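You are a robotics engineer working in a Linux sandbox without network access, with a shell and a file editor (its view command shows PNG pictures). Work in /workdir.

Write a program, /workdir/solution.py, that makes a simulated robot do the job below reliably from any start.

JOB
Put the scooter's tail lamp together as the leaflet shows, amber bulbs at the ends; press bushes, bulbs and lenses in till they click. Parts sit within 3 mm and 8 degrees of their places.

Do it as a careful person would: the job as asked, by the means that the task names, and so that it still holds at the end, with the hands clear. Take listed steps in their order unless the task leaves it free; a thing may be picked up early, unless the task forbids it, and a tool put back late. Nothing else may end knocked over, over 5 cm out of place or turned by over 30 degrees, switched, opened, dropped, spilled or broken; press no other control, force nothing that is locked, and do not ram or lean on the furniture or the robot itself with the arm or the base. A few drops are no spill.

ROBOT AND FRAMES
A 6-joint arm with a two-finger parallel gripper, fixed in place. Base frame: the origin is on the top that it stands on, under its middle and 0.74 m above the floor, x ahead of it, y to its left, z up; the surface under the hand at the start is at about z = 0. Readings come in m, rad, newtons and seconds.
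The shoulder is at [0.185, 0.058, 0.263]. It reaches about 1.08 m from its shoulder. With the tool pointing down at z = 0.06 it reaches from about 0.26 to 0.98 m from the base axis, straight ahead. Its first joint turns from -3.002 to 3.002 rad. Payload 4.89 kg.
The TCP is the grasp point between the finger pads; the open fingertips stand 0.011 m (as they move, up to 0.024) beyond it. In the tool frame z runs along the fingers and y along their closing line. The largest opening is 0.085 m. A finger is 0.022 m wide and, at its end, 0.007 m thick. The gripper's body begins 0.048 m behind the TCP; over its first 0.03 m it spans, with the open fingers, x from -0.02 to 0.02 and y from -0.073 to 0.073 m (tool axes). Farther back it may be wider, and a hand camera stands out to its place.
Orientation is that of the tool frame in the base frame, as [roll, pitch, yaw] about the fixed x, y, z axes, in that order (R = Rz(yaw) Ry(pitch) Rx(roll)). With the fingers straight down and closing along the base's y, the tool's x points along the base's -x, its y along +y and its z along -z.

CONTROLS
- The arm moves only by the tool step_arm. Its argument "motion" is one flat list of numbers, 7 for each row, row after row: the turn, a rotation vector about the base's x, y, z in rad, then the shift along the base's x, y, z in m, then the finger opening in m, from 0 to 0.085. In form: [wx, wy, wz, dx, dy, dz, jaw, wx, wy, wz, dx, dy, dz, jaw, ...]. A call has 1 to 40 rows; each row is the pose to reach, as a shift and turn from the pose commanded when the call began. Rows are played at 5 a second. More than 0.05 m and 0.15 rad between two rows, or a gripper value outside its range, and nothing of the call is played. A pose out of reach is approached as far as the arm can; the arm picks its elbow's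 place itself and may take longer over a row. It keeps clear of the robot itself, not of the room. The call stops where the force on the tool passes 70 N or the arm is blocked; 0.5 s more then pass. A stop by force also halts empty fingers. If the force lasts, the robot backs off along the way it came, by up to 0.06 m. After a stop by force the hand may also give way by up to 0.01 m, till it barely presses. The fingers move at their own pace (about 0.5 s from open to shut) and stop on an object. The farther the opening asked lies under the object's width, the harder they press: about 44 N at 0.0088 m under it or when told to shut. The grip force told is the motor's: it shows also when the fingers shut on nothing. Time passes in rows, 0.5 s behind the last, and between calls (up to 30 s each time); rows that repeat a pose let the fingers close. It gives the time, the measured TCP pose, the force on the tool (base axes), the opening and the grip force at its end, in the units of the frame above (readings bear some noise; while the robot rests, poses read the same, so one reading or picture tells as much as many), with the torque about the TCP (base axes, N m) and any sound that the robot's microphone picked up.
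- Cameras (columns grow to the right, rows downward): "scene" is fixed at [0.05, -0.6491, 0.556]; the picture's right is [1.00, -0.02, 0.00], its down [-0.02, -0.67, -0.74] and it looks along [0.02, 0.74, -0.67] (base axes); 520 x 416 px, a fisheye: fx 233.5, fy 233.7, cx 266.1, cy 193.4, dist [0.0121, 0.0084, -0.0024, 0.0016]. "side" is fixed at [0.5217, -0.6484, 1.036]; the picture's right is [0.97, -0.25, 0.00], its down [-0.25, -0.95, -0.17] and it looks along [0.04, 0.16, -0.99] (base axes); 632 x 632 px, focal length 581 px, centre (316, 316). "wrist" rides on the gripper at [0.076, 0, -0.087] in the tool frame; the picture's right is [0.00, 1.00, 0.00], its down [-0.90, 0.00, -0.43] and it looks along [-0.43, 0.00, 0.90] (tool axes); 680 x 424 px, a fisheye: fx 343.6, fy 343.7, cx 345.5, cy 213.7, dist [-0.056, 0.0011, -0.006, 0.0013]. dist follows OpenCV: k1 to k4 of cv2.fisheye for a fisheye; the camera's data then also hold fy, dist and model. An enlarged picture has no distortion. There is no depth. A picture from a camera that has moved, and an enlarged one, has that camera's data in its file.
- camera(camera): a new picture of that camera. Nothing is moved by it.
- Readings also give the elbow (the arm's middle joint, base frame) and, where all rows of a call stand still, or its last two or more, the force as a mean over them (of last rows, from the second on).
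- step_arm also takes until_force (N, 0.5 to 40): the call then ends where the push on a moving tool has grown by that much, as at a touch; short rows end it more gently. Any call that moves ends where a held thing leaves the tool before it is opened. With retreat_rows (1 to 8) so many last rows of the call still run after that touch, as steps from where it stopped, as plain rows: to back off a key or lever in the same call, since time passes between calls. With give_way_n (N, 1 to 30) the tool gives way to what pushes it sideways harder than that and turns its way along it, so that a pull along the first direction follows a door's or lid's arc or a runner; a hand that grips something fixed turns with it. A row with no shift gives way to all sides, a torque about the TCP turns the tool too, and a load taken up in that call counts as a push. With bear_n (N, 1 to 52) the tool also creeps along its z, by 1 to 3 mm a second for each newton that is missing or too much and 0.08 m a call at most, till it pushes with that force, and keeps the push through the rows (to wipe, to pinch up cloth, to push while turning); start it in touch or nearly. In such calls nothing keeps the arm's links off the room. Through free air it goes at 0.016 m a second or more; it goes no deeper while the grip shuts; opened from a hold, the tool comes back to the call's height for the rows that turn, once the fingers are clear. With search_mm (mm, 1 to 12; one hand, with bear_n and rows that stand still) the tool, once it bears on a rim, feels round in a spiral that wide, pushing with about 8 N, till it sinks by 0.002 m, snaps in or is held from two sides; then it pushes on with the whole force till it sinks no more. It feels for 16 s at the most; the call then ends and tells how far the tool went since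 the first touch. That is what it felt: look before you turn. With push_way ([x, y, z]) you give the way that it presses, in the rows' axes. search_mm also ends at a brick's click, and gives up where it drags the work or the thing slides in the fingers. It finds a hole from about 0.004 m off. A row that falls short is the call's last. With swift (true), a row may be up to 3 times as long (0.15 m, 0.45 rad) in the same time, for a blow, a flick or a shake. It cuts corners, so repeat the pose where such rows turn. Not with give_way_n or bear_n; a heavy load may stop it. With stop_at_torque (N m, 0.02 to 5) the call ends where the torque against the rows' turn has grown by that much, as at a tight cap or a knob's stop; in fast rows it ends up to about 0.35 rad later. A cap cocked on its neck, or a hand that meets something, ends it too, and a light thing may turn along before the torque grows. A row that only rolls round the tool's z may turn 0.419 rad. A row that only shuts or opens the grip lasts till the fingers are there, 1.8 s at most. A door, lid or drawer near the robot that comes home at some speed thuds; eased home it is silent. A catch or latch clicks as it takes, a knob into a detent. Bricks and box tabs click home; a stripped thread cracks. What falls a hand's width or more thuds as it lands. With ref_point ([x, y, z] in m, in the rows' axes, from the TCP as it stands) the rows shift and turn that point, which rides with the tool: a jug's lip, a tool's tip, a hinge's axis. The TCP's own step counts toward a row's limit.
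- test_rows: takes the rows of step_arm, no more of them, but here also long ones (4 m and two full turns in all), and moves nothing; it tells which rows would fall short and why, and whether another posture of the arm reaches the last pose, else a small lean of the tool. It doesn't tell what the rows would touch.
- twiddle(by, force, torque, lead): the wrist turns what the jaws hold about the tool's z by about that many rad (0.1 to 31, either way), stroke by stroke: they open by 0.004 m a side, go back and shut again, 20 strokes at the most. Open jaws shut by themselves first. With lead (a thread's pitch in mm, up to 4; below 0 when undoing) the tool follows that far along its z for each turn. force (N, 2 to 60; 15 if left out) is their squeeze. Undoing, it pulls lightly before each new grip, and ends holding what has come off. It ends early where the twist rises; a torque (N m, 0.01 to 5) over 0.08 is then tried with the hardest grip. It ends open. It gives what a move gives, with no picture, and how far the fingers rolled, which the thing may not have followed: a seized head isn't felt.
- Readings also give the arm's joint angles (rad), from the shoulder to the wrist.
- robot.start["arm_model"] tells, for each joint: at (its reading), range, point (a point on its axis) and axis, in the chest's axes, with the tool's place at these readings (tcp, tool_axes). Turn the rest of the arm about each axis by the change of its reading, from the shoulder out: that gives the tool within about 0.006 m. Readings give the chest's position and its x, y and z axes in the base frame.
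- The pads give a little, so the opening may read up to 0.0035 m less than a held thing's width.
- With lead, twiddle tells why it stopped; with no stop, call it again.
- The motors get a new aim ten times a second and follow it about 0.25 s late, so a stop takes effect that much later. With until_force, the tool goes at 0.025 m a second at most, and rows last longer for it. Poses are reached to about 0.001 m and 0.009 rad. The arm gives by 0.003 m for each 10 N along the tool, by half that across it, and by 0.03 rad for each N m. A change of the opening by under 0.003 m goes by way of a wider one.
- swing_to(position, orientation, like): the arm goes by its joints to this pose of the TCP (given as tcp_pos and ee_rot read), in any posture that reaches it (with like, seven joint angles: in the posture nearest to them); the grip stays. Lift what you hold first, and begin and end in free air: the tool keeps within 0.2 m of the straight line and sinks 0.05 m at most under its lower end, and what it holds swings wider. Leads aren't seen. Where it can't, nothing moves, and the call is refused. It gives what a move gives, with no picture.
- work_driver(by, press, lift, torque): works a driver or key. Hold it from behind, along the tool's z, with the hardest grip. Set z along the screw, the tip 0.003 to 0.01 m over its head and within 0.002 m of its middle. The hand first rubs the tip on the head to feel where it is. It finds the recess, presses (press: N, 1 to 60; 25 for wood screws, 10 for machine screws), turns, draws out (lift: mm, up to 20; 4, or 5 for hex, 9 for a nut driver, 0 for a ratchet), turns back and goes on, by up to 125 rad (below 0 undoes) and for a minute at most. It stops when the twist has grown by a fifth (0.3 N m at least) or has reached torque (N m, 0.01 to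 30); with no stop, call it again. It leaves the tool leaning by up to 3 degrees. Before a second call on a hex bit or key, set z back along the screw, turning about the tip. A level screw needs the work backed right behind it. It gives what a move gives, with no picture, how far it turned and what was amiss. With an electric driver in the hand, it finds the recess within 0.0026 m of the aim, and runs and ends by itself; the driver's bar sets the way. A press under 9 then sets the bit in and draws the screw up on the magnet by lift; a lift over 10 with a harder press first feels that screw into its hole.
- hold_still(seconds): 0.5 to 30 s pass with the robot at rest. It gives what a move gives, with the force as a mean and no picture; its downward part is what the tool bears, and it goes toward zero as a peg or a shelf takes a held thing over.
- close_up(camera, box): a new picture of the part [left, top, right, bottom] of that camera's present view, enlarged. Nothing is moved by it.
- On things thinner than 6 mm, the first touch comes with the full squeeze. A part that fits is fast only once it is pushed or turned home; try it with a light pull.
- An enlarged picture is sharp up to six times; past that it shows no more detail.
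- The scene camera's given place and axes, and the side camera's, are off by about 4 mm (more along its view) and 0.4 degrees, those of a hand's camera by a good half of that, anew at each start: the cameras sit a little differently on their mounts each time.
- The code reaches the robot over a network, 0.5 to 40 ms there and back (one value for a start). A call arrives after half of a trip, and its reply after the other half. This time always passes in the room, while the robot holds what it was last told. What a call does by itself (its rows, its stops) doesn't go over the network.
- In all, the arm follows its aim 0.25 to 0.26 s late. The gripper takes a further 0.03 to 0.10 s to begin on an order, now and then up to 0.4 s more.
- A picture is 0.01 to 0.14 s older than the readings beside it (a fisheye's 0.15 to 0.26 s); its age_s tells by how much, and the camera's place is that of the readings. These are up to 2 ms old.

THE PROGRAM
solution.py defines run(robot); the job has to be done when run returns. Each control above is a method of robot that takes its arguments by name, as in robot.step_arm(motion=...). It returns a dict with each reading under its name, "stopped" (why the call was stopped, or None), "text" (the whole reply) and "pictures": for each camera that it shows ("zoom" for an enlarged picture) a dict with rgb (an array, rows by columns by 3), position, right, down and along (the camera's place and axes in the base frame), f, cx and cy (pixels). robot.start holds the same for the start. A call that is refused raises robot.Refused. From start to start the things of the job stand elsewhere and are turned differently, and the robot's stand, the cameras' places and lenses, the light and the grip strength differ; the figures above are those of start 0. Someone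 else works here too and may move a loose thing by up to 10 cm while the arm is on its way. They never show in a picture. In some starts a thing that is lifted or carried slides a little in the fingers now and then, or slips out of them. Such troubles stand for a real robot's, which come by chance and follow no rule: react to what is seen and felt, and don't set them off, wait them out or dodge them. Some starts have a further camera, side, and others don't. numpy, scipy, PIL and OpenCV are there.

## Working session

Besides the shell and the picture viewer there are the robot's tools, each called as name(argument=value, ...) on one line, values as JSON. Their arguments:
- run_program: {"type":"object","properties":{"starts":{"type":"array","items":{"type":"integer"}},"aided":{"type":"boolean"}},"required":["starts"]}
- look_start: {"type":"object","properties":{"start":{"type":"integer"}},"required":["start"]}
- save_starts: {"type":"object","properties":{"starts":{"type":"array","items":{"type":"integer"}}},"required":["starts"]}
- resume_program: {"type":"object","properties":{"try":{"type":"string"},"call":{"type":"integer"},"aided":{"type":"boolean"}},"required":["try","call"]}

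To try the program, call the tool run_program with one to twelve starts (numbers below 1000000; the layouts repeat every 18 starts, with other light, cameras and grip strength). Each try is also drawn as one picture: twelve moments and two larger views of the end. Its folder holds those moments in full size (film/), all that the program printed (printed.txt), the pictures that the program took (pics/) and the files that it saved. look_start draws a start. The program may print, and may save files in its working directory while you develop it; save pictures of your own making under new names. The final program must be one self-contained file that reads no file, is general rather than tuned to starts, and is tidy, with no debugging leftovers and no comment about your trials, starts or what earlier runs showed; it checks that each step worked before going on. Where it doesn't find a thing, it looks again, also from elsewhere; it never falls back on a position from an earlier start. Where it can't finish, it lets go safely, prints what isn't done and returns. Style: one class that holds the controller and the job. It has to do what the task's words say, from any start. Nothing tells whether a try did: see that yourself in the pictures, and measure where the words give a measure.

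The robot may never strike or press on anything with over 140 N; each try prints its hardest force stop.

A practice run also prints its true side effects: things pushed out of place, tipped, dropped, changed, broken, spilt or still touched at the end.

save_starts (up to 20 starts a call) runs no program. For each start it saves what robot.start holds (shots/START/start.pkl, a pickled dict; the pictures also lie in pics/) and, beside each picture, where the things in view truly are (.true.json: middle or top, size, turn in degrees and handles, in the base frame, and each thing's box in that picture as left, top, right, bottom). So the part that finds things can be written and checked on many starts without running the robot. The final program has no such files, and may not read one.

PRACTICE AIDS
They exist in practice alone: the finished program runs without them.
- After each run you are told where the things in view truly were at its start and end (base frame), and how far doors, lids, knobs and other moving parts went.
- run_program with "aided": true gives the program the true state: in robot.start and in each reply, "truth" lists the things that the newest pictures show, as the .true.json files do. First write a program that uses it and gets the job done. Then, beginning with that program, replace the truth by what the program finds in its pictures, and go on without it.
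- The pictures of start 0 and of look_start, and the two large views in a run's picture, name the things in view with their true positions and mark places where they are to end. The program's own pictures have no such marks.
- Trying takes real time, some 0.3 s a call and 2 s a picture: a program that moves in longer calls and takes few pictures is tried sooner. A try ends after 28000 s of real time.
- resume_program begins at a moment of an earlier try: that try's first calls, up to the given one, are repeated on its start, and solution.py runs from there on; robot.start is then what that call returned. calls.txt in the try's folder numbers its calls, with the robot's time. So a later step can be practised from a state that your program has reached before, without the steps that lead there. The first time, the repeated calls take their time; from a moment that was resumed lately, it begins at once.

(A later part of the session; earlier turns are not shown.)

```bash
cd /workdir; cat src/50_bench.py; sed -n 1,260p src/60_job.py
```

```text
# ---------------------------------------------------------------- the bench and what stands on it

CELL, EXTENT = 0.002, 0.66
GRID = plane((-EXTENT, -EXTENT), (EXTENT, EXTENT), CELL, 0.0).astype(np.float32)
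LEVELS = np.array([0.004, 0.007, 0.013, 0.018, 0.024, 0.028, 0.034, 0.041, 0.045, 0.057, 0.065, 0.08, 0.1, 0.125, 0.15,
                   0.18, 0.215, 0.25, 9.0])
WOOD_TOP, UNKNOWN_TOP, LEAFLET_TOP, LEAFLET_RISE = 0.018, 0.057, 0.25, 1.5


def cells_of(points):
    return (points[..., :2] + EXTENT) / CELL


def shaped(mask, operation, radius):
    return cv2.morphologyEx(mask.astype(np.uint8), operation, disc(radius / CELL)) > 0


def big_patches(mask, area):
    _, labels, stats, _ = cv2.connectedComponentsWithStats(mask.astype(np.uint8), connectivity=4)
    return mask & (stats[:, cv2.CC_STAT_AREA] * CELL ** 2 > area)[labels]


def block_of(points):
    """The heights of a convex thing whose top is level."""
    heights = np.zeros(GRID.shape[:2], np.float32)
    hull = cv2.convexHull(np.int32(np.round((cells_of(points) - 0.5) * 16)))
    return cv2.fillConvexPoly(heights, hull, float(points[:, 2].max()), shift=4)


HOUSING = np.maximum.reduce([block_of(corners(0.244, 0.102, 0.006) + [0, 0.011, 0]), block_of(corners(0.23, 0.066, 0.034)),
                             block_of(corners(0.214, 0.052, 0.04))]
                            + [block_of(ring(0.014, LUG_TOP) + [x, LUG_Y, 0]) for x in LUGS])


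def bench_signs(view):
    """What a view shows at each cell: anything at all, plainly the bench, nearly the bench, paper or wall, wood."""
    pixels = project(view, GRID)
    shown = (sample(view.sight, pixels, 0.0) > 0.5) & ((GRID - view.position) @ view.axes[2] > 0.05)
    warm, light = (sample(view.tones[name], pixels, 0.0) for name in ("warm", "light"))
    wood = (warm > 0.35) & (sample(view.tones["amber"], pixels, 0.0) < 0.9) & (sample(view.tones["red"], pixels, 0.0) < 0.4)
    return shown & np.array([shown, (abs(blur(warm, 1)) < 0.055) & (light > -0.8) & (light < 0.45),
                             (abs(warm) < 0.3) & (light > -1.0) & (light < 0.45),
                             (warm > 0.04) & (warm < 0.25) & (light > 0.1), wood])


def chart(signs, parts):
    """Heights of what stands on the bench apart from the parts. Leaflets lean back from their foot,
    and beyond the bench's edges there may be walls."""
    shown, bench, nearly, paper, wood = signs
    known = np.maximum.reduce([HOUSING] + [block_of(body_of(part)) for part in parts]) > 0
    top = big_patches(shaped(bench > 0, cv2.MORPH_OPEN, 0.006), 0.01)
    inside = block_of(np.concatenate([GRID[top][::7], corners(0.25, 0.13, 0)]) + UP) > 0
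    wood = shaped((nearly == 0) & (wood > 0.4 * shown), cv2.MORPH_CLOSE, 0.007) & ~shaped(HOUSING > 0, cv2.MORPH_DILATE, 0.008)
    wood = shaped(wood, cv2.MORPH_OPEN, 0.004)
    near = shaped(known | wood, cv2.MORPH_DILATE, 0.014)
    other = shaped((nearly == 0) & ~near, cv2.MORPH_OPEN, 0.004)
    leaflets = big_patches((paper > 0) & ~top & inside & ~shaped(known | wood, cv2.MORPH_DILATE, 0.006), 0.004)
    rows = np.arange(len(GRID))[:, None]
    leaflets = np.maximum.accumulate(rows * shaped(leaflets, cv2.MORPH_CLOSE, 0.02)) > np.maximum.accumulate(rows * top)
    depth = np.cumsum(leaflets, 0)
    depth -= np.maximum.accumulate(np.where(leaflets, 0, depth), 0)
    ramp = np.minimum(depth * CELL * LEAFLET_RISE + 0.004 * leaflets, LEAFLET_TOP)
    feet = GRID[..., 1][depth == 1]
    behind = GRID[..., 1] - (np.median(feet) if len(feet) else EXTENT)
    walls = ~inside | (behind > LEAFLET_TOP / LEAFLET_RISE)
    heights = np.maximum.reduce([HOUSING, wood * WOOD_TOP, (other & ~leaflets) * UNKNOWN_TOP, ramp, walls * LEVELS[-1]])
    return Record(heights=heights.astype(np.float32), wood=wood, bench=inside & ~leaflets, unseen=shown == 0, in_front=behind < 0.06)


def distance_layers(heights):
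    """For each level, how far every cell is from the nearest thing that rises over the level below."""
    return [cv2.distanceTransform((heights <= below + 1e-4).astype(np.uint8), cv2.DIST_L2, 5) * CELL - CELL / 2
            for below in np.r_[0, LEVELS[:-1]]]


def clearance(layers, points):
    """The gaps between points and the bench with all on it; below zero inside things."""
    cells = cells_of(points)
    z = gaps = points[..., 2]
    for level, layer in zip(LEVELS, layers):
        aside = sample(layer, cells)
        gaps = np.minimum(gaps, np.where(aside > 0, np.hypot(aside, np.maximum(z - level, 0)), np.maximum(z - level, -0.02)))
    return gaps


# ---------------------------------------------------------------- the controller and the job

class Setback(Exception):
    """A step went wrong in a way that calls for a new look and another attempt."""


class Lost(Setback):
    """Something was not found although it was looked for everywhere."""


class Hemmed(Setback):
    """No clear way leads from where the hand is."""


class LampAssembler:
    NEAR, FAR = 0.19, 0.31

    def __init__(self, robot):
        self.robot = robot
        self.origin, self.frame, self.mount_error = np.zeros(3), np.eye(3), np.zeros(6)
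        self.jaw, self.held, self.clicks = WIDEST, None, 0
        self.loose, self.seated, self.last_seen, self.failed_grasps = [], [], None, []
        self.tint, self.signs, self.bench, self.layers = None, None, None, None
        self.read(robot.start)

        model = robot.start["arm_model"]
        points, axes = np.array(model["point"]), np.array(model["axis"])
        links = [np.linalg.norm(np.cross(points[j] - points[i], axes[i])) for i, j in ((1, 3), (3, 4))]
        self.arm = Record(shoulder=robot.start["chest position"] + points[0], stretch=sum(links),
                          offset=(points[6] - points[0]) @ axes[1], wrist=abs((points[6] - points[5]) @ axes[5]),
                          hand=abs((model["tcp"] - points[5]) @ axes[6]))
        view = self.view_of(robot.start, "wrist")
        self.camera = Record(position=(view.position - view.tcp) @ view.tool, axes=view.axes @ view.tool, f=view.f,
                             centre=view.centre, dist=view.dist, size=np.array(view.rgb.shape[1::-1]))

    # ------------------------------------------------------------ the arm

    def read(self, reply):
        self.reply = reply
        axes = self.frame.T @ Rotation.from_euler("xyz", reply["ee_rot"]).as_matrix()
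        self.pose = pose_of((reply["tcp_pos"] - self.origin) @ self.frame, axes)

    def shoulder(self):
        return (self.arm.shoulder - self.origin) @ self.frame

    def posture(self, poses, spare=1.0):
        """For tool poses: whether the arm reaches them with some to spare, its first and last joint, and where its wrist begins."""
        arm, axes, shoulder = self.arm, tool_axes(poses), self.shoulder()
        centre = poses[..., :3] - arm.hand * axes[..., 2] - shoulder
        radius = np.hypot(centre[..., 0], centre[..., 1])
        first = np.arctan2(centre[..., 1], centre[..., 0]) - np.arcsin(np.minimum(arm.offset / radius, 1))
        across = np.stack([-np.sin(first), np.cos(first), np.zeros_like(first)], -1)
        link = unit(np.cross(axes[..., 2], across))
        wrist = centre - arm.wrist * link - arm.offset * across
        last = np.arctan2((np.cross(axes[..., 0], link) * axes[..., 2]).sum(-1), -(link * axes[..., 0]).sum(-1))
        span = np.linalg.norm(wrist, axis=-1)
        reached = (radius > 0.24 + 0.01 * spare) & (abs(last) < 3 - 0.1 * spare)
        reached &= (span > 0.154 + 0.004 * spare) & (span < arm.stretch - 0.003 - 0.003 * spare)
        return Record(reached=reached, first=first, last=last, wrist=wrist + shoulder)

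    def room(self, poses, opening, held=None, spare=1.0):
        """The least gap that the hand, the wrist and a held part have at each pose; -1 where it is out of reach."""
        balls = hand_balls(opening)
        if held:
            points = along_edges(body_of(held)[::5 if is_round(held.kind) else 1])
            balls = np.concatenate([balls, np.pad(points, ((0, 0), (0, 1)))])
        posture = self.posture(poses, spare)
        gaps = np.full(len(poses), -1.0)
        if posture.reached.any():
            poses, wrist = poses[posture.reached], posture.wrist[posture.reached]
            hand = clearance(self.layers, in_tool_frames(poses, balls[:, :3])) - balls[:, 3]
            gaps[posture.reached] = np.minimum(hand.min(1), clearance(self.layers[:-1], wrist[None])[0] - 0.085)
        return gaps

    def wrist_turn(self, poses):
        return abs(self.posture(poses).last - self.reply["joint angles"][-1])

    def unwound(self, goal):
        """The goal with its heading counted the way round that the last joint can turn."""
        here, there = self.posture(self.pose), self.posture(goal)
        expected = wrap(there.first - here.first) - (there.last - self.reply["joint angles"][-1])
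        return np.r_[goal[:3], self.pose[3] + expected + wrap(goal[3] - self.pose[3] - expected), goal[4:]]

    def motion_to(self, poses):
        """The rows that lead through poses; their turns count on past half a revolution."""
        axes, spin, rows = tool_axes(self.pose), np.zeros(3), []
        for pose in poses:
            short = turn_between(axes, tool_axes(pose))
            spin = min(short, short - 2 * np.pi * unit(short), key=lambda way: np.linalg.norm(way - spin))
            rows += [*self.frame @ spin, *self.frame @ (pose - self.pose)[:3], self.jaw]
        return [float(value) for value in rows]

    def play(self, poses, **options):
        """Moves through poses and counts the clicks that are heard. Gives the reason if the move was stopped."""
        for first in range(0, len(poses), 20):
            if first and np.linalg.norm((poses[first - 1] - self.pose)[:3]) > 0.008:
                return "the arm fell short"
            self.read(self.robot.step_arm(motion=self.motion_to(poses[first:first + 20]), **options))
            self.debug_move(options)  #D
            heard = self.reply.get("heard", "")
            self.clicks += heard.count("snap") - heard.count("pop")
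            if self.reply["stopped"]:
                return self.reply["stopped"]
        return None

    def stay(self, rows, **options):
        return self.play([self.pose] * rows, **options)

    def line(self, goal, length=0.04, **options):
        goal = np.r_[goal[:3], self.pose[3] + wrap(goal[3] - self.pose[3]), goal[4:]]
        return self.play(np.vstack([steps(self.pose, goal, length), goal]), **options)

    def settle(self, goal, within=0.0006):
        for _ in range(3):
            if np.linalg.norm((goal - self.pose)[:2]) > within or abs(goal[2] - self.pose[2]) > 1.5 * within:
                self.line(goal, 0.01)

    def rise(self, height):
        goal = raised(self.pose, height)
        for _ in range(2):
            if not self.line(goal, 0.008):
                break

    def set_jaw(self, opening):
        self.jaw = float(np.clip(opening, 0, WIDEST))
        self.stay(3)

    def route(self, goal, opening, above):
        """The bends of the lowest clear way to a goal: up, across (toward the lamp first, if need be) and down."""
        ends = np.array([self.pose, self.unwound(goal)])
        balls = hand_balls(opening)
        beside_walls = sample(self.layers[-1], cells_of(in_tool_frames(ends, balls[:, :3]))) - balls[:, 3]
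        needed = np.clip(beside_walls.min() - 0.002, -0.003, 0.005)
        for ceiling, inward in ((0.13, 0), (0.2, 0.1), (0.34, 0), (0.34, 0.1), (0.34, 0.25)):
            for height in np.arange(0.03, ceiling, 0.01):
                high = ends.copy()
                high[:, 2] = np.maximum(ends[:, 2] + [0, above], height)
                inner = high.copy()
                way = [0, -0.06] - high[:, :2]
                inner[:, :2] += unit(way) * np.minimum(np.linalg.norm(way, axis=1), inward)[:, None]
                bends = [ends[0], high[0], inner[0], inner[1], high[1], ends[1]]
                poses = steps_through(bends[1:-1], 0.012, 0.1)
                if self.posture(poses, 0).reached.all() and self.room(raised(poses, -0.007), opening, self.held, 0).min() > needed:
                    tested = self.robot.test_rows(motion=self.motion_to(steps_through(bends, 0.1, 0.3)[-40:]))
                    if "fall short" not in tested["text"]:
                        return bends
                    print("   falls short", goal.round(2), ceiling, inward, self.posture(np.array(bends)).last.round(2), tested["text"][:260])  #D
                    break
        return None

    def first_way(self, goals, opening, above=0.0):
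        """Of goals in order of preference, the number of the first that a way leads to, and that way."""
        left = np.arange(len(goals))
        for _ in range(10):
            if len(left):
                bends = self.route(goals[left[0]], opening, above)
                if bends:
                    return left[0], bends
                left = left[np.linalg.norm(wrap(goals[left] - goals[left[0]]) * [8, 8, 8, 1, 2, 2], axis=1) > 0.35]
        raise Hemmed("there is no clear way")

    def back_off(self):
        """Takes the hand up and in over the lamp's front, where it is free to turn."""
        self.rise(max(0.2 - self.pose[2], 0))
        self.line(np.r_[0, -0.1, self.pose[2:]], 0.02)
        self.play(steps(self.pose, self.unwound(np.r_[self.pose[:3], 0, 0, 0]), 0.02))

    def travel(self, goals, opening=None):
        """Goes to the first of some poses that a way leads to; the fingers take a new opening once they have risen."""
        goals, opening = np.reshape(goals, (-1, 6)), self.jaw if opening is None else opening
        number, bends = self.first_way(goals, opening)
        if opening != self.jaw:
            self.play(steps(bends[0], bends[1], 0.008))
            self.set_jaw(opening)
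            bends = bends[1:]
        legs = [np.vstack([steps(a, b, 0.04 if np.hypot(*(b - a)[:2]) > 0.001 else 0.02), b])
                for a, b in zip(bends, bends[1:]) if np.linalg.norm(b - a) > 0.001]
        stopped = self.play(np.vstack(legs + [bends[-1]]))
        self.mind_grip()
        if stopped or np.linalg.norm((self.pose - bends[-1])[:3]) > 0.012:
            raise Setback("a move ended early")
        return goals[number]

    # ------------------------------------------------------------ looking

    def view_of(self, reply, name):
        picture = reply["pictures"][name]
        u, _, vt = np.linalg.svd(np.array([picture["right"], picture["down"], picture["along"]]))
        view = Record(rgb=picture["rgb"].astype(np.float32), position=(picture["position"] - self.origin) @ self.frame,
                      axes=u @ vt @ self.frame, f=np.array([picture["f"], picture.get("fy", picture["f"])]),
                      centre=np.array([picture["cx"], picture["cy"]]), dist=picture.get("dist"),
                      tcp=self.pose[:3], tool=tool_axes(self.pose), opening=self.reply["opening"])
        self.debug_picture(reply, name, view)  #D
        return remounted(view, self.mount_error)

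    def zoom(self, target, width):
        """An enlarged picture of about `width` around a point."""
        camera = self.camera
        local = (target - self.pose[:3]) @ tool_axes(self.pose)
        half = min(camera.f[0] * np.arctan(width / 2 / np.linalg.norm(local - camera.position)), camera.size.min() / 2)
        middle = np.clip(project(camera, local), half, camera.size - half)
        view = self.view_of(self.robot.close_up(camera="wrist", box=np.r_[middle - half, middle + half].tolist()), "zoom")
        return view if self.tint is None else with_tones(view, self.tint)

    def viewpoints(self, target, distance, headings, pitches):
        """Poses whose camera looks at a target from a distance, its view pitched up from straight down."""
        camera = self.camera
        squint = np.arctan2(-camera.axes[2, 0], camera.axes[2, 2])
        poses = np.array([[0, 0, 0, heading, pitch - squint, 0] for heading in headings for pitch in pitches])
        poses[:, :3] = target - tool_axes(poses) @ (camera.position + distance * camera.axes[2])
        return poses

    def look_at(self, target, distance, width, other=None):
        """A picture of a place from as nearly above as there is room for, or from well aside of another view."""
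        poses = np.concatenate([self.viewpoints(target, distance * stretch, np.arange(24) * np.pi / 12, (0, 0.2, 0.45, 0.6, 0.8, 1.0))
                                for stretch in (1, 1.25, 1.6)])
        along = tool_axes(poses) @ self.camera.axes[2]
        cost = np.arccos(-along[:, 2].clip(-1, 1)) + 0.15 * self.wrist_turn(poses) + 2 * (np.arange(len(poses)) // (len(poses) // 3))
        if other:
            cost += 8 * np.maximum(0.45 - np.arccos((along @ other.axes[2]).clip(-1, 1)), 0)
        self.travel(ranked(poses, cost, self.room(raised(poses, -0.008), WIDEST) > 0.008), WIDEST)
        view = self.zoom(target, width)
        self.signs += bench_signs(view)
        return view

    def look_twice(self, target, width):
        first = self.look_at(target, self.NEAR, width)
        return [first, self.look_at(target, self.NEAR, width, first)]

    def rechart(self, without=None):
        """Brings the heights up to date with what is known, leaving out the part that is being taken."""
        parts = self.loose + self.seated
        self.bench = chart(self.signs, parts)
        heights = self.bench.heights
        if without and is_round(without.kind) and without.position[2] > 0.003:
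            heights = np.where(self.bench.wood, np.minimum(heights, 0.013 if without.kind.family == "bush" else 1), heights)
        self.layers = distance_layers(np.maximum.reduce([heights] + [block_of(body_of(part)) for part in parts if part is not without]))

    # ------------------------------------------------------------ the lamp

    def swing(self, goal):
        self.play(np.vstack([steps(self.pose, self.unwound(goal), 0.04), goal, goal]))

    def over(self, target, distance, pitch):
        """The pose that looks down at a target from the robot's side."""
        return self.viewpoints(target, distance, [np.arctan2(*(target - self.arm.shoulder)[1::-1])], [pitch])[0]

    def scan(self):
        """Swings over the bench, high up, till a look from above bears out what seems to be the lamp.
        Gives its middle and yaw, and the wide pictures."""
        def glance(goal, target):
            self.swing(goal)
            views.append(self.view_of(self.robot.camera(camera="wrist"), "wrist"))
            found = lamp_candidates(self.zoom(target, 0.65), target[:2] - 0.45, target[:2] + 0.45, 0.001)
            return [(middle, yaw) for _, middle, yaw in found if np.linalg.norm(middle - foot) < 0.9][:1]

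        foot, views = self.arm.shoulder * [1, 1, 0], []
        headings = np.arange(-1.05, 1.1, 0.35) * (1 if self.pose[1] < foot[1] else -1)
        self.line(raised(self.pose, 0.36 - self.pose[2]))
        for distance in (0.72, 0.52, 0.9):
```

```bash
cd /workdir; sed -n 261,700p src/60_job.py
```

```text
            for heading in headings:
                way = about_z(heading)[:, 0]
                for place, _ in glance(np.r_[foot + 0.42 * way + 0.36 * UP, heading, distance - 0.62, 0], foot + distance * way):
                    for middle, yaw in glance(self.over(place, 0.47, 0.25), place):
                        if np.linalg.norm(middle - place) < 0.07:
                            return middle, yaw, views
            headings = headings[::-1]
        raise Setback("the lamp was not found")

    def take_frame(self, middle, yaw, views):
        """Reckons from the lamp's frame from now on, and charts the bench anew from the views."""
        turned = about_z(yaw)
        self.origin, self.frame = self.origin + self.frame @ middle, self.frame @ turned
        self.read(self.reply)
        for view in views:
            view.position, view.tcp = (view.position - middle) @ turned, (view.tcp - middle) @ turned
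            view.axes, view.tool = view.axes @ turned, turned.T @ view.tool
        self.signs = sum(bench_signs(with_tones(view, self.tint)).astype(np.uint16) for view in views)
        self.rechart()

    def find_lamp(self):
        """Finds the lamp, then measures its place and the camera's mounting error from several sides."""
        middle, yaw, wide = self.scan()
        self.tint = bench_tint(wide[-1], middle)
        self.swing(self.over(middle + UP * SOCKET_TOP, 0.34, 0.3))
        close = [self.zoom(middle + UP * SOCKET_TOP, 0.3)]
        found = lamp_candidates(close[0], middle[:2] - 0.15, middle[:2] + 0.15, 0.0005)
        middle, yaw = found[0][1:] if found else (middle, yaw)
        self.take_frame(middle, facing_lugs(close[0], middle, yaw), wide + close)
        sides = ((1.57, 0.44, 0.19), (0.8, 0.8, 0.24), (0, 0.44, 0.22), (-1.57, 0.44, 0.19), (-2.3, 0.3, 0.22))
        for aside in (0, 0.4, -0.4):
            for heading, pitch, distance in sides:
                poses = self.viewpoints(UP * SOCKET_TOP, distance, heading + aside + np.array([0, 0.3, -0.3]), [pitch])
                with suppress(Setback):
                    self.travel(poses[self.room(poses, WIDEST) > 0.012])
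                    close.append(self.zoom(UP * SOCKET_TOP, 0.2))
            middle, yaw, error, misfit = calibrate(close, np.zeros(3), 0.0)
            print("LAMP", (self.origin + self.frame @ middle).round(4), np.degrees(yaw + np.arctan2(self.frame[1, 0], self.frame[0, 0])).round(2), (error * 1e3).round(1), round(misfit, 2), len(close))  #D
            if len(close) >= 5 and misfit < 1:
                self.mount_error = error
                self.take_frame(middle, yaw, [remounted(view, error) for view in wide + close])
                return
        raise Setback("the lamp could not be measured")

    # ------------------------------------------------------------ knowing where the parts are

    def wanted(self):
        return [kind for kind in KINDS if sum(part.kind is kind for part in self.seated) < len(kind.seats)]

    def is_seated(self, part):
        return any(np.linalg.norm((middle_of(part) - middle_of(other))[:2]) < 0.012 for other in self.seated if other.kind is part.kind)

    def forget(self, part):
        self.loose = [other for other in self.loose if other is not part]

    def believe(self, part):
        """Takes a part into the list of loose ones, unless a better match lies in its way."""
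        def overlaps(other):
            reach = 0.4 * sum(max(thing.kind.size[1], 0.022) for thing in (part, other))
            return np.linalg.norm((middle_of(part) - middle_of(other))[:2]) < reach

        rivals = [other for other in self.loose if overlaps(other)]
        if all(other.score < part.score for other in rivals):
            self.loose = [other for other in self.loose if not overlaps(other)] + [part]

    def notice(self, view, around, radius, kinds):
        for kind in kinds:
            for part, *_ in spot_parts(view, kind, around, radius):
                middle = middle_of(part)
                on_bench = sample(self.bench.bench.astype(np.float32), cells_of(middle)[None, None])[0, 0] > 0.5
                if on_bench and not is_over_lamp(middle) and part.score > (0.78 if kind.line else 0.5) and not self.is_seated(part):
                    self.believe(part)

    def search(self, around, radius, kind=None, distance=FAR):
        """Looks over the bench within `radius` of a place: all of it, or till a part of the given kind shows."""
        open_cells = np.linalg.norm((GRID - around)[..., :2], axis=-1) < radius
        open_cells &= abs(np.linalg.norm((GRID - self.shoulder())[..., :2], axis=-1) - 0.66) < 0.46
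        known = [id(part) for part in self.loose]
        for _ in range(16):
            self.rechart()
            open_cells &= self.bench.in_front
            left = cv2.blur((open_cells & (self.bench.bench | self.bench.unseen)).astype(np.float32), (100, 100))
            if left.max() < 0.03 or any(part.kind is kind and id(part) not in known for part in self.loose):
                break
            worth = np.where(open_cells, left * (1 - 0.7 * np.linalg.norm((GRID - self.pose[:3])[..., :2], axis=-1)), -1)
            target = GRID.reshape(-1, 3)[worth.argmax()].astype(float)
            open_cells &= np.linalg.norm(GRID - target, axis=-1) > 0.06
            try:
                view = self.look_at(target, distance, 0.45)
            except Setback:
                continue
            self.rechart()
            self.notice(view, target, 0.17, self.wanted())
            in_sight = sample(view.sight, project(view, GRID + UP * 0.012), 0.0) > 0.5
            open_cells &= ~(shaped(in_sight, cv2.MORPH_ERODE, 0.036) & (abs(GRID - target).max(-1) < 0.17))
        self.rechart()

    def examine(self, kind, around, radius):
        """Looks closely at a place from two sides. Gives the loose part of a kind that lies there, or None."""
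        views = self.look_twice(around, kind.size[0] + 2 * radius + 0.03)
        part = locate(kind, views, around, radius, self.is_seated)
        self.debug_part("examined", part, views)  #D
        if part:
            part = along_rest(views[0], part) if kind.family == "seal" else part
            part.score += 1
            self.believe(part)
        return part

    def looks_for(self, kind):
        """Looks ever more widely for a part of a kind, pausing after each look."""
        if self.last_seen is not None:
            if (abs(self.last_seen[:2]) < [0.15, 0.09]).all():
                yield self.examine(kind, np.r_[self.last_seen[0], 0, SOCKET_TOP], 0.06)
            yield self.search(self.last_seen, 0.15, kind)
            yield self.examine(kind, np.r_[self.last_seen[:2], WOOD_TOP], 0.06)
        yield self.search(np.zeros(3), 0.45, kind)
        for x in (ENDS[0], 0, ENDS[1]):
            yield self.examine(kind, np.r_[x, 0, SOCKET_TOP], 0.06)
        yield self.search(np.zeros(3), 0.6, kind, 0.26)

    def find(self, kind):
        """A loose part of a kind with its exact pose."""
        def promise(part):
            return min(part.score, 0.8) + 0.3 * part.axes[2, 2] - np.linalg.norm(middle_of(part) - self.pose[:3])

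        def is_open(part):
            return part.kind is kind and sum(np.linalg.norm(middle_of(part) - place) < 0.015 for place in empty) < 2

        looks, empty = self.looks_for(kind), []
        while len(empty) < 12:
            self.rechart()
            guess = max(filter(is_open, self.loose), key=promise, default=None)
            if guess:
                self.forget(guess)
                part = self.examine(kind, middle_of(guess), 0.025)
                if part:
                    return part
                empty.append(middle_of(guess))
                self.search(empty[-1], 0.15, kind)
            elif next(looks, False) is False:
                break
        raise Lost(f"no {kind.name} was found")

    # ------------------------------------------------------------ taking hold

    def grasps(self, part, leans):
        """The ways to grip a part with the given leans that leave room for the hand, best first."""
        kind, handling, axis = part.kind, HANDLING[part.kind.family], part.axes[:, 2]
        width = kind.size[1]
        lying = is_round(kind) and abs(axis[2]) < 0.97
        bearing = np.arctan2(*part.axes[1::-1, 2 if lying else 0])
        if lying:
            headings = bearing + np.add.outer([0, np.pi], [0, 0.3, -0.3, 0.6, -0.6]).ravel()
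        elif is_round(kind):
            headings = np.arange(24) * np.pi / 12
        else:
            four_ways = kind.size[0] == width and not (kind.family == "seal" and part.position[2] > 0.004)
            headings = bearing + np.arange(0, 4, 1 if four_ways else 2) * np.pi / 2
        contact = placed(part, UP * (handling.height + 0.002 * min(axis[2], 0)))
        plain = leans == [0] and is_upright(part)
        offsets = [0, 0.002, -0.002] + ([] if plain else [0.0045, -0.0045])
        depths = {min(depth, contact[2] - 0.0008) for depth in (handling.depth, handling.depth if plain else 0.0025)}
        rolls = [0] if plain or is_round(kind) else [0, 0.1, -0.1]
        options = np.array(list(itertools.product(headings, leans, rolls, offsets, depths)))
        heading, lean, roll, offset, depth = options.T
        poses = np.pad(options[:, :3], ((0, 0), (3, 0)))
        pads = np.stack([offset, 0 * offset, fingertip(width) - depth - abs(roll) * width / 2], -1)
        poses[:, :3] = contact - (tool_axes(poses) @ pads[..., None])[..., 0]
        cost = 0.1 * self.wrist_turn(poses) + abs(lean) + 20 * abs(roll) + 150 * abs(offset) + 200 * (handling.depth - depth)
        cost += 8 * lying * abs(wrap(heading - bearing, np.pi))
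        for failed in self.failed_grasps:
            cost += 3 * (np.linalg.norm(wrap(poses - failed) * [8, 8, 8, 1, 1, 1], axis=1) < 0.3)
        closed = np.where(self.posture(raised(poses, 0.045)).reached, self.room(poses, width), -1)
        found = []
        for spare, extra in ((0.013, 0), (0.008, 0.4)):
            gaps = np.minimum(closed, self.room(poses, width + spare))
            found += [Record(pose=poses[i], opening=width + spare, gap=gaps[i], cost=cost[i] + extra + 350 * max(0.006 - gaps[i], 0))
                      for i in np.nonzero(gaps > 0.0005)[0]]
        return sorted(found, key=lambda grasp: grasp.cost)

    def choose_grasp(self, part):
        """A grasp from which the part can be put in, or failing that, one for setting it down where it is easier to take."""
        self.rechart(without=part)
        resting_costs = {}
        for leans in ([0], LEANS) if is_upright(part) else (LEANS,):
            grasps = self.grasps(part, leans)
            for grasp in grasps if leans is LEANS else []:
                held = squared_up(seen_from(grasp.pose, part))
                key = tuple(np.round(np.r_[held.position * 1000, held.axes[:, 2] * 30]))
                if key not in resting_costs:
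                    resting_costs[key] = resting_pose(held)[0]
                grasp.cost += resting_costs[key]
            grasps = sorted((grasp for grasp in grasps if np.isfinite(grasp.cost)), key=lambda grasp: grasp.cost)
            with suppress(Setback):
                lifted = np.array([raised(grasp.pose, 0.002) for grasp in grasps])
                return grasps[self.first_way(lifted, part.kind.size[1] + 0.013, 0.045)[0]]
        return None

    def mind_grip(self):
        """Notices a part that has left the fingers."""
        if self.held and self.reply["opening"] < self.held.kind.size[1] - min(HANDLING[self.held.kind.family].squeeze - 0.0012, 0.004):
            self.last_seen, self.held = middle_of(carried_at(self.pose, self.held)), None
            raise Setback("it slipped out of the fingers")

    def pick(self, part, grasp):
        """Takes hold of a part, after a last look from just above it."""
        kind = part.kind
        lowest_finger = (finger_points(grasp.opening) @ tool_axes(grasp.pose).T)[:, 2].min() + grasp.pose[2]
        above = body_of(part)[:, 2].max() + 0.016 - lowest_finger
        self.rechart()
        self.travel(raised(grasp.pose, above), grasp.opening)
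        view = self.zoom(middle_of(part), kind.size[0] * 1.3 + 0.03)
        now = fit_part(part, [view], (0.003, 0.003, 1e-5, 1e-4, 1e-4, 0.05))
        self.debug_part("pregrasp", now, [view], part)  #D
        if now.score < 0.5 or np.linalg.norm(middle_of(now) - middle_of(part)) > 0.003:
            raise Setback("it is no longer where it was")
        self.settle(raised(grasp.pose, above))
        if self.line(raised(grasp.pose, 0.004), 0.005, until_force=5) or self.line(grasp.pose, 0.002, until_force=5):
            if self.pose[2] - grasp.pose[2] > 0.002:
                self.rise(above)
                raise Setback("a finger met something")
        else:
            self.settle(grasp.pose, 0.001)
        if kind.family == "seal":
            # The pad that arrives first tips a seal, so it is centred and freed again before it is gripped.
            self.set_jaw(kind.size[1] + 0.0002)
            self.set_jaw(kind.size[1] + 0.0035)
            if part.position[2] < 0.002:
                self.line(raised(self.pose, -0.004), 0.0005, until_force=1.5)
        self.set_jaw(kind.size[1] - HANDLING[kind.family].squeeze)
        self.forget(part)
        if is_on_bench(part):
            self.signs[2] += block_of(body_of(part)) > 0
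        held = squared_up(seen_from(self.pose, part))
        print("  grip", (1e3 * (self.pose - grasp.pose)[:3]).round(1), self.reply["opening"], self.reply["grip_force"], "held", (middle_of(held) * 1e3).round(1))  #D
        pinched = placed(held, UP * HANDLING[kind.family].height)
        z = held.axes[:, 2] if kind.family == "bulb" else unit(held.axes[:, 2] * [1, 0, 1])
        y = unit([0, 1, 0] - z[1] * z)
        self.held = Record(kind=kind, position=pinched * [1, 0, 1] - z * HANDLING[kind.family].height, axes=np.stack([np.cross(y, z), y, z], -1))
        self.mind_grip()
        self.rechart()
        self.rise(0.012)
        self.mind_grip()

    def look_in_hand(self):
        """Measures how the part sits in the fingers now."""
        expected = carried_at(self.pose, self.held)
        view = self.zoom(middle_of(expected), expected.kind.size[0] * 1.3 + 0.03)
        tool = tool_axes(self.pose)
        steady = fit_part(expected, [view], (0.002, 0.0003, 1e-5, 1e-4, 1e-4, 1e-4), tool, (0.002, 0.001))
        slides = [moved(expected, np.r_[tool @ [x, 0, z], 0, 0, 0]) for x in (0, -0.006, 0.006) for z in (0, 0.006, 0.012)]
        fits = [fit_part(guess, [view], (0.005, 0.0005, 0.005, 0.01, 0.2, 0.01), tool) for guess in slides]
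        free = max(fits, key=lambda fit: fit.score - 10 * np.linalg.norm(fit.position - expected.position))
        self.debug_held(view, expected, steady, free)  #D
        best = free if free.score > steady.score + 0.21 and free.score > 0.6 else steady
        if best.score > 0.5:
            self.held = squared_up(seen_from(self.pose, best))

    def let_go(self):
        """Opens a little, draws the fingers up clear of the part and gives the part as it was left."""
        part, self.held = carried_at(self.pose, self.held), None
        self.set_jaw(part.kind.size[1] + 0.008)
        self.rise(0.025)
        self.last_seen = middle_of(part)
        return part

    def set_down(self):
        """Stands the held part on a free spot of the bench where it can be taken from straight above."""
        self.look_in_hand()
        _, pose = resting_pose(self.held)
        if pose is None:
            pose = raised(self.pose * [0, 0, 1, 0, 1, 1], -body_of(carried_at(self.pose, self.held))[:, 2].min())
        spots = GRID[::10, ::10].reshape(-1, 3).astype(float)
        spots = spots[self.layers[0][::10, ::10].ravel() > self.held.kind.size[0] / 2 + 0.04]
        upright = [np.column_stack([spots + [0, 0, 0.04], np.tile([heading, 0, 0], (len(spots), 1))]) for heading in (0, np.pi / 2)]
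        spots = spots[(np.minimum(*(self.room(poses, WIDEST) for poses in upright)) > 0.012)
                      & (abs(np.linalg.norm((spots - self.shoulder())[:, :2], axis=1) - 0.62) < 0.22)]
        spots = spots[np.argsort(np.linalg.norm(spots - self.pose[:3], axis=1) + 0.5 * np.linalg.norm(spots, axis=1))][:150]
        poses = np.array([np.r_[spot + about_z(angle) @ pose[:3], pose[3] + angle, pose[4:]]
                          for spot in spots for angle in np.arange(12) * np.pi / 6]).reshape(-1, 6)
        usable = self.room(raised(poses, 0.015), self.jaw + 0.015) > 0.012
        if not is_upright(carried_at(pose, self.held)):
            for lean in (0.8, -0.8):
                leaning = np.column_stack([poses[:, :2], np.full(len(poses), 0.05), poses[:, 3], np.tile([lean, 0], (len(poses), 1))])
                usable &= self.room(leaning, self.jaw + 0.015) > 0.012
        cost = np.linalg.norm((poses - self.pose)[:, :2], axis=1) + 0.5 * np.linalg.norm(poses[:, :2], axis=1) + 0.03 * self.wrist_turn(poses)
        goal = raised(self.travel(raised(ranked(poses, cost, usable), 0.015)), -0.015)
        print("  set down at", goal.round(3))  #D
        self.line(raised(goal, 0.003), 0.004, until_force=4)
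        self.line(raised(goal, -0.003), 0.0008, until_force=2.5)
        self.mind_grip()
        print("  touched", (1e3 * (self.pose - goal)[:3]).round(1), self.reply["wrist_force"])  #D
        part = self.let_go()
        part.score = 2.0
        self.believe(part)

    def shifts_to_the_open(self, part):
        """Level shifts that take a part past its neighbours, those that leave it easiest to grip first."""
        body, middle = body_of(part), middle_of(part)
        layer = self.layers[0 if is_on_bench(part) else np.searchsorted(LEVELS, body[:, 2].min()) + 1]
        edge = along_edges(body)
        shifts = np.concatenate([ring(length, 0, 24) for length in (0.02, 0.04, 0.06)])
        gaps = np.array([sample(layer, cells_of(edge + shifts[:, None] * share)) for share in np.linspace(0, 1, 7)])
        from_things = sample(self.layers[0], cells_of(edge + shifts[:, None])).min(1)
        from_walls = sample(self.layers[-4], cells_of(middle + shifts)[None])[0]
        beyond_reach = np.linalg.norm((middle + shifts - self.shoulder())[:, :2], axis=1) - 0.85
        worth = np.minimum(from_things, 0.02) + np.minimum(from_walls, 0.11) - np.maximum(beyond_reach, 0)
        return ranked(shifts, 0.1 * np.linalg.norm(shifts, axis=1) - worth, (gaps > np.minimum(gaps[0] - 0.001, 0.004)).all((0, 2)))

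    def drag(self, part):
        """Draws a part toward the open with the closed fingertips, behind a round one and on top of any other.
        Tells whether there was a way to."""
        top, rakes = np.r_[middle_of(part)[:2], body_of(part)[:, 2].max()], is_round(part.kind)
        if is_over_lamp(top):
            return False
        slants = itertools.product(np.arange(48) * np.pi / 24, (0, 0.25, 0.4, 0.5, 0.6, 0.7, 0.8), (0, 0.25, -0.25, 0.5, -0.5, 0.7, -0.7))
        over = np.pad(list(slants), ((0, 0), (3, 0)))
        axes = tool_axes(over)
        lowest_corners = np.column_stack([-np.sign(axes[:, 2, :2].round(3)) * [0.011, 0.0075], np.full(len(over), fingertip(0))])
        over[:, :3] = top - (axes @ lowest_corners[..., None])[..., 0]
        over = ranked(over, over[:, 4] + 1.5 * abs(over[:, 5]) + 0.05 * self.wrist_turn(over), self.room(raised(over, 0.006), 0) > 0.003)[:300]
        for shift in self.shifts_to_the_open(part):
            poses = over - rakes * np.r_[0.008 * unit(shift), 0, 0, 0]
            low = raised(poses, -0.004 if rakes else 0.006)
            usable = np.minimum.reduce([self.room(raised(poses, 0.03), 0)]
                                       + [self.room(low + np.r_[shift * share, 0, 0, 0], 0) for share in (0, 0.5, 1)]) > 0.003
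            if usable.any():
                self.rechart()
                start = self.travel(raised(poses[usable], 0.012), 0)
                print("  drag", start.round(3), shift.round(3))  #D
                self.line(raised(start, -0.017 if rakes else -0.04), 0.002, until_force=2.5)
                print("  down", (1e3 * (self.pose - start)[:3]).round(1), self.reply["wrist_force"])  #D
                bearing = {} if rakes else {"bear_n": 4, "push_way": [0, 0, -1]}
                self.line(self.pose + np.r_[shift, 0, 0, 0], 0.003, **bearing)
                print("  drawn", (1e3 * (self.pose - start)[:3]).round(1), self.reply["wrist_force"])  #D
                self.rise(start[2] + 0.01 - self.pose[2])
                part.position = part.position + 0.8 * shift
                return True
        return False

    # ------------------------------------------------------------ putting in

    def clicks_due(self):
        return sum(HANDLING[part.kind.family].clicks for part in self.seated)

    def feel_in(self, goal, width):
        """Lowers the held part into its seat, feeling round for it where it bears on the rim. Tells whether it went in."""
        kind, clicks = self.held.kind, self.clicks
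        handling = HANDLING[kind.family]
        to_rim = handling.rim - kind.seats[0][2]

        def is_in():
            self.mind_grip()
            return self.clicks > clicks if handling.clicks else self.pose[2] - goal[2] < 0.0045

        if not self.line(raised(goal, to_rim + 0.003), 0.005, until_force=4):
            self.settle(raised(goal, to_rim + 0.003))
        self.mind_grip()
        if not handling.clicks:
            self.line(raised(goal, 0.0015), 0.0012, until_force=1.5)
            print("  lowered to", (1e3 * (self.pose - goal)[:3]).round(1), self.reply["wrist_force"])  #D
        for _ in range(3):
            before = self.pose
            if not is_in():
                self.stay(8, bear_n=handling.push, search_mm=width, push_way=[0, 0, -1])
                print("  search", width, "from", (1e3 * (before - goal)[:3]).round(1), "to", (1e3 * (self.pose - goal)[:3]).round(1), self.clicks, self.reply["wrist_force"], self.reply["opening"], str(self.reply["stopped"])[:30])  #D
            if before[2] - self.pose[2] < 0.0015:
                break
        return is_in() or self.pose[2] - goal[2] < (0.3 * to_rim if handling.clicks else 0.0055)

    def put_in(self, seat):
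        """Brings the held part into its seat, the fingers closing where there is room for them, and lets it go there."""
        family = self.held.kind.family
        hover = HANDLING[family].hover - seat[2]
        headings = np.array([0, np.pi]) + (np.pi / 2 if family == "bush" else 0)
        poses = np.array([pose_holding(self.held, seat, heading) for heading in headings])
        gaps = self.room(raised(poses, 0.004), self.jaw + 0.008)
        self.travel(raised(ranked(poses, 0.1 * self.wrist_turn(poses) - 300 * np.minimum(gaps, 0.002), gaps > -1), hover))
        heading = headings[abs(wrap(headings - self.pose[3])).argmin()]
        for width in (2, 4, 6):
            self.look_in_hand()
            goal = pose_holding(self.held, seat, heading)
            if np.hypot(goal[4], goal[5]) > 0.25:
                raise Setback("it sits askew in the fingers")
            self.settle(raised(goal, hover), 0.001)
            if self.feel_in(goal, width):
                self.let_go()
                return
            self.rise(goal[2] + hover - self.pose[2])
            self.mind_grip()
        raise Setback("it would not go in")

    def measure_seat(self, ideal):
        """How the part in or on a seat lies, from two pictures; None if none is there."""
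        views = self.look_twice(middle_of(ideal), ideal.kind.size[0] + 0.05)
        guesses = [ideal] + [moved(ideal, np.r_[UP * 0.003 - way * 0.002, np.cross(way, UP) * 0.09]) for way in ring(1, 0, 8)]
        guesses += [moved(ideal, np.r_[shift, 0, 0, 0]) for shift in ring(0.004, 0.006, 8)]
        fits = [fit_part(guess, views, (0.002, 0.002, 0.002, 0.05, 0.05, 0.05), reaches=(0.002, 0.0015, 0.001)) for guess in guesses]
        part = max(fits, key=lambda fit: fit.score - 5 * np.linalg.norm(fit.position - ideal.position))
        self.debug_part("seat", part, views, ideal)  #D
        return part if part.score > 0.65 else None

    def touch_top(self, part, opening, force):
        """Brings the fingertips down on a part till they bear with a force. Gives the pose that they came from."""
        top = np.r_[middle_of(part)[:2], body_of(part)[:, 2].max() + fingertip(opening)]
        poses = np.array([[*top, heading, 0, 0] for heading in np.arange(0, 2 * np.pi, np.pi if opening else np.pi / 2)])
        self.rechart()
        start = self.travel(raised(ranked(poses, self.wrist_turn(poses), self.posture(poses).reached), 0.016), opening)
        self.settle(raised(start, -0.012))
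        self.line(raised(start, -0.024), 0.001, until_force=force)
        return start

    def press(self, part):
        """Presses on a part's top with the closed fingertips."""
        start = self.touch_top(part, 0, HANDLING[part.kind.family].push)
        print("  pressed", part.kind.name, (1e3 * (self.pose - start)[2] + 16).round(1), self.clicks)  #D
        self.rise(start[2] - self.pose[2])

    def nudge(self, part, ideal):
        """Slides a part that hangs on its collar toward its place, with a fingertip bearing on each side of its rim."""
        way = (middle_of(ideal) - middle_of(part)) * [1, 1, 0]
        way -= 0.0015 * unit(part.axes[:, 2] * [1, 1, 0]) * (part.axes[2, 2] < 0.9993)
        start = self.touch_top(part, part.kind.size[1] - 0.0045, 2)
        goal = self.pose + np.r_[way, 0, 0, 0]
        self.play(np.vstack([steps(self.pose, goal, 0.0006)] + [goal] * 5), bear_n=3, push_way=[0, 0, -1])
        print("  nudged", (1e3 * way).round(1), (1e3 * (self.pose - start)[:3]).round(1), self.reply["wrist_force"])  #D
        self.rise(start[2] - self.pose[2])

    def confirm(self, ideal):
        """Whether a part is home in its seat: heard to click, or seen there. Helps one that is nearly home."""
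        clicks = HANDLING[ideal.kind.family].clicks
        for attempt in range(5):
            if clicks and self.clicks > self.clicks_due():
                return True
            part = self.measure_seat(ideal)
            if part is None:
                return False
            if is_home(part, ideal) and (attempt >= 2 or not clicks):
                return True
            if clicks and np.linalg.norm((middle_of(part) - middle_of(ideal))[:2]) > 0.0025:
```

```bash
cd /workdir; sed -n 700,800p src/60_job.py; cat dev/debug.py; cat dev/t28.py; cat dev/res.sh; cat dev/tr.sh; cat dev/build.sh; ls; ls tries | tail -30
```

```text
            if clicks and np.linalg.norm((middle_of(part) - middle_of(ideal))[:2]) > 0.0025:
                break
            self.press(part) if clicks else self.nudge(part, ideal)
        self.believe(part)
        return False

    def count_in(self, ideal):
        """Counts a part as done, and presses again on any that was heard to come loose."""
        self.seated.append(ideal)
        for part in self.seated[::-1]:
            if self.clicks < self.clicks_due() and part.kind.family == ideal.kind.family and HANDLING[part.kind.family].clicks:
                with suppress(Setback):
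                    self.press(part)
        self.clicks = self.clicks_due()

    def fit_one(self, kind, seat):
        """Brings one part of a kind to a seat, starting over from a new look after any setback."""
        ideal = Record(kind=kind, position=np.array(seat), axes=np.eye(3))
        self.last_seen, self.failed_grasps = None, []
        for _ in range(16):
            try:
                if self.held:
                    self.set_down()
                elif self.last_seen is not None and np.linalg.norm((self.last_seen - seat)[:2]) < 0.01 and self.confirm(ideal):
                    return self.count_in(ideal)
                part = self.find(kind)
                self.last_seen = middle_of(part)
                if is_home(part, ideal):
                    self.forget(part)
                    return self.count_in(ideal)
                grasp = self.choose_grasp(part)
                if (grasp is None or (kind.family == "lens" and grasp.cost > 2.5)) and self.drag(part):
                    continue
                if grasp is None:
                    raise Setback("there is no way to grip or move it")
                print("  grasp", grasp.pose.round(3), round(grasp.opening, 3), round(grasp.gap, 4), round(grasp.cost, 2))  #D
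                self.failed_grasps.append(grasp.pose)
                self.pick(part, grasp)
                self.failed_grasps.pop()
                if abs(grasp.pose[4:]).max() < 0.15 and is_upright(part):
                    self.put_in(ideal.position)
            except Lost:
                raise
            except (Setback, self.robot.Refused) as setback:
                print(f"{kind.name}: {setback}; trying again")
                if isinstance(setback, Hemmed):
                    self.back_off()
        raise Setback(f"the {kind.name} could not be put in")

    def withdraw(self):
        """Puts down whatever is still held and takes the hand well up."""
        for step in ([self.set_down] if self.held else []) + [lambda: self.rise(max(0.18 - self.pose[2], 0))]:
            try:
                step()
            except (Setback, self.robot.Refused):
                if self.held:
                    self.line(raised(self.pose, -self.pose[2]), 0.004, until_force=3)
                    self.let_go()

    def work(self):
        tasks = [(kind, seat) for kind in KINDS for seat in kind.seats]
        try:
            self.find_lamp()
            self.search(np.zeros(3), 0.42)
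            print("FOUND", [(part.kind.name, round(part.score, 2)) for part in self.loose if part.score < 0.8], len(self.loose))  #D
            for kind, seat in tasks:
                print("==", kind.name, seat[0], self.reply["clock"])  #D
                self.fit_one(kind, seat)
            print("The lamp is put together.")
        except (Setback, self.robot.Refused) as setback:
            print(f"Stopped: {setback}. Not in place:", ", ".join(kind.name for kind, _ in tasks[len(self.seated):]))
        self.withdraw()


def run(robot):
    LampAssembler(robot).work()


import pickle, time, traceback, gzip
NAMES = dict(zip(["blue mounting bush","square reflector","long reflector","amber flasher bulb","clear stop bulb","square grey seal","long grey seal","amber lens","red lens"], KINDS))
np.set_printoptions(suppress=True, linewidth=200)
class Debugged(LampAssembler):
    log = []; count = 0
    def debug_picture(self, reply, name, view):
        view.n = len(self.log); view.truth = [dict(t, p=(np.array(t['centre']) - self.origin) @ self.frame) for t in reply.get("truth") or []]
        self.log.append(dict(tag=name, picture={k: v for k, v in reply["pictures"][name].items() if k != "rgb"}, truth=reply.get("truth"), tcp=self.reply["tcp_pos"], rot=self.reply["ee_rot"], jaw=self.reply["opening"],
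                             held=self.held and (self.held.kind.name, self.held.position, self.held.axes)))
    def vs_truth(self, part, view):
        ts = [t for t in view.truth if NAMES.get(t['name']) is part.kind]
        if not ts: return ''
        t = min(ts, key=lambda t: np.linalg.norm(t['p'] - middle_of(part)))
        return 'err %s tilt %s' % (((middle_of(part) - t['p']) * 1e3).round(1), t['tilt'])
    def debug_part(self, what, part, views, before=None):
        if part is None: print('  ', what, 'NONE', [v.n for v in views]); return
        print('  ', what, [v.n for v in views], (middle_of(part) * 1e3).round(1), 'z', part.axes[:, 2].round(2), np.round(part.scores, 2),
              'moved %s' % ((middle_of(part) - middle_of(before)) * 1e3).round(1) if before else '', self.vs_truth(part, views[-1]))
    def debug_held(self, view, expected, *fits):
        T = tool_axes(self.pose)
        print('   inhand', view.n, *['| %.2f %s %s' % (f.score, ((middle_of(f) - middle_of(expected)) @ T * 1e3).round(1), np.degrees(turn_between(expected.axes, f.axes) @ T).round(1)) for f in fits], self.vs_truth(expected, view))
    def debug_move(self, options):
        self.count += 1; stopped = self.reply['stopped']
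        if self.reply.get('heard', 'snap') != 'snap' or (stopped and not options): print('     [%.0f s]' % self.reply['clock'], self.reply.get('heard', ''), (stopped or '')[:60], self.reply['opening'])
    def fit_one(self, kind, seat):
        self.checkpoint()
        super().fit_one(kind, seat)
    def checkpoint(self):
        state = {k: v for k, v in vars(self).items() if k not in ('robot', 'reply', 'layers', 'bench', 'count')}
        pickle.dump((state, KINDS), gzip.open('state_%d.pkl.gz' % self.robot.calls, 'wb', compresslevel=1))
        print('   (call %d)' % self.robot.calls)

class Counting:
    def __init__(self, robot, calls=0): self.inner, self.calls, self.start, self.Refused = robot, calls, robot.start, robot.Refused
    def __getattr__(self, name):
        def call(**k):
            self.calls += 1
            return getattr(self.inner, name)(**k)
        return call

def restored(robot, run, call):
    state, kinds = pickle.load(gzip.open('/workdir/runs/%s/state_%d.pkl.gz' % (run, call)))
    job = Debugged.__new__(Debugged); vars(job).update(state); job.robot = Counting(robot, call)
    for part in job.loose + job.seated: part.kind = KINDS[[k.name for k in kinds].index(part.kind.name)]
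    job.failed_grasps = []; job.read(robot.start); job.bench = job.layers = None; job.rechart()
    return job

def make(robot): return Debugged(Counting(robot))
def go(job): job.work()

def run(robot):
    job = make(robot)
    try:
        go(job)
    except Exception:
        traceback.print_exc(limit=-3, file=__import__('sys').stdout)
    pickle.dump(dict(log=job.log, middle=job.origin, yaw=np.arctan2(job.frame[1, 0], job.frame[0, 0]), error=job.mount_error, tint=job.tint,
                     heights=job.bench and job.bench.heights.astype(np.float16)), open('log.pkl', 'wb'))
import sys; sys.path.insert(0,'dev')
from t7 import *
V,L=got('036_start77'); k=KN['square seal']; ideal=Record(kind=k,position=np.array([.081,0,.034]),axes=np.eye(3)); I=[]
for ns in ((111,112),(118,119),(120,121),(145,146)):
    vs=[add_tones(V[n],L['tint']) for n in ns]
    p=fit_part(ideal,vs,(0.002, 0.002, 0.002, 0.05, 0.05, 0.05), reaches=(0.002, 0.0015, 0.001))
    print(ns,middle_of(p)*1e3,p.axes[:,2],np.array(p.scores),p.score,[round(np.degrees(np.arccos(-v.axes[2,2]))) for v in vs],[round(np.linalg.norm(v.position-ideal.position),2) for v in vs])
    I+=[draw(v,p,300) for v in vs]
save('tmp/a.png',grid(I,4))
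#!/bin/bash
# dev/res.sh RUN STATE CALL NTASKS [python line]
cat > /workdir/tmp/res.py <<F

def make(robot):
    job = restored(robot, '$1', $2); job.robot.calls = $3; job.log = []
    ${5:-pass}
    return job
def go(job):
    try:
        for kind, seat in [(kind, seat) for kind in KINDS for seat in kind.seats][len(job.seated):][:$4]:
            print("==", kind.name, seat[0], job.reply["clock"]); job.fit_one(kind, seat)
    except Setback as s: print("Stopped", s)
    job.withdraw()
F
/workdir/dev/build.sh debug tmp/res.py
#!/bin/bash
# dev/tr.sh RUN : the notable lines of a run's traces
for d in /workdir/runs/$1_start*; do echo "### ${d##*/}"; grep -E 'FOUND \[\(|again|NONE|drag|pressed|nudged|falls short|CPU|pop|thud|DROPPED|Error|Stopped|File |blocked|force on|search [46]' $d/trace.txt | grep -v 'snap stopped' | cut -c1-${2:-130} | uniq -c | sed 's/^ *1 //' | head -${3:-14}; done
#!/bin/bash
# dev/build.sh final | debug [extra file]
cd /workdir
if [ "$1" = final ]; then cat src/*.py | grep -v '#D$' > solution.py
else
  cat src/*.py dev/debug.py $2 > tmp/full.py
  # debug output goes to a file, so that the tool's reply stays short
  sed -e 's/^import itertools$/import itertools, builtins\nTRACE = open("trace.txt", "w")\ndef print(*a, **k): builtins.print(*a, file=TRACE, flush=True)/' -e "s/file=__import__('sys').stdout/file=TRACE/" tmp/full.py > solution.py
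fi
python3 -c "import ast;ast.parse(open('solution.py').read())"; wc -l solution.py
dev
pics
runs
shots
solution.py
src
start0
tmpls: cannot access 'tries': No such file or directory
```

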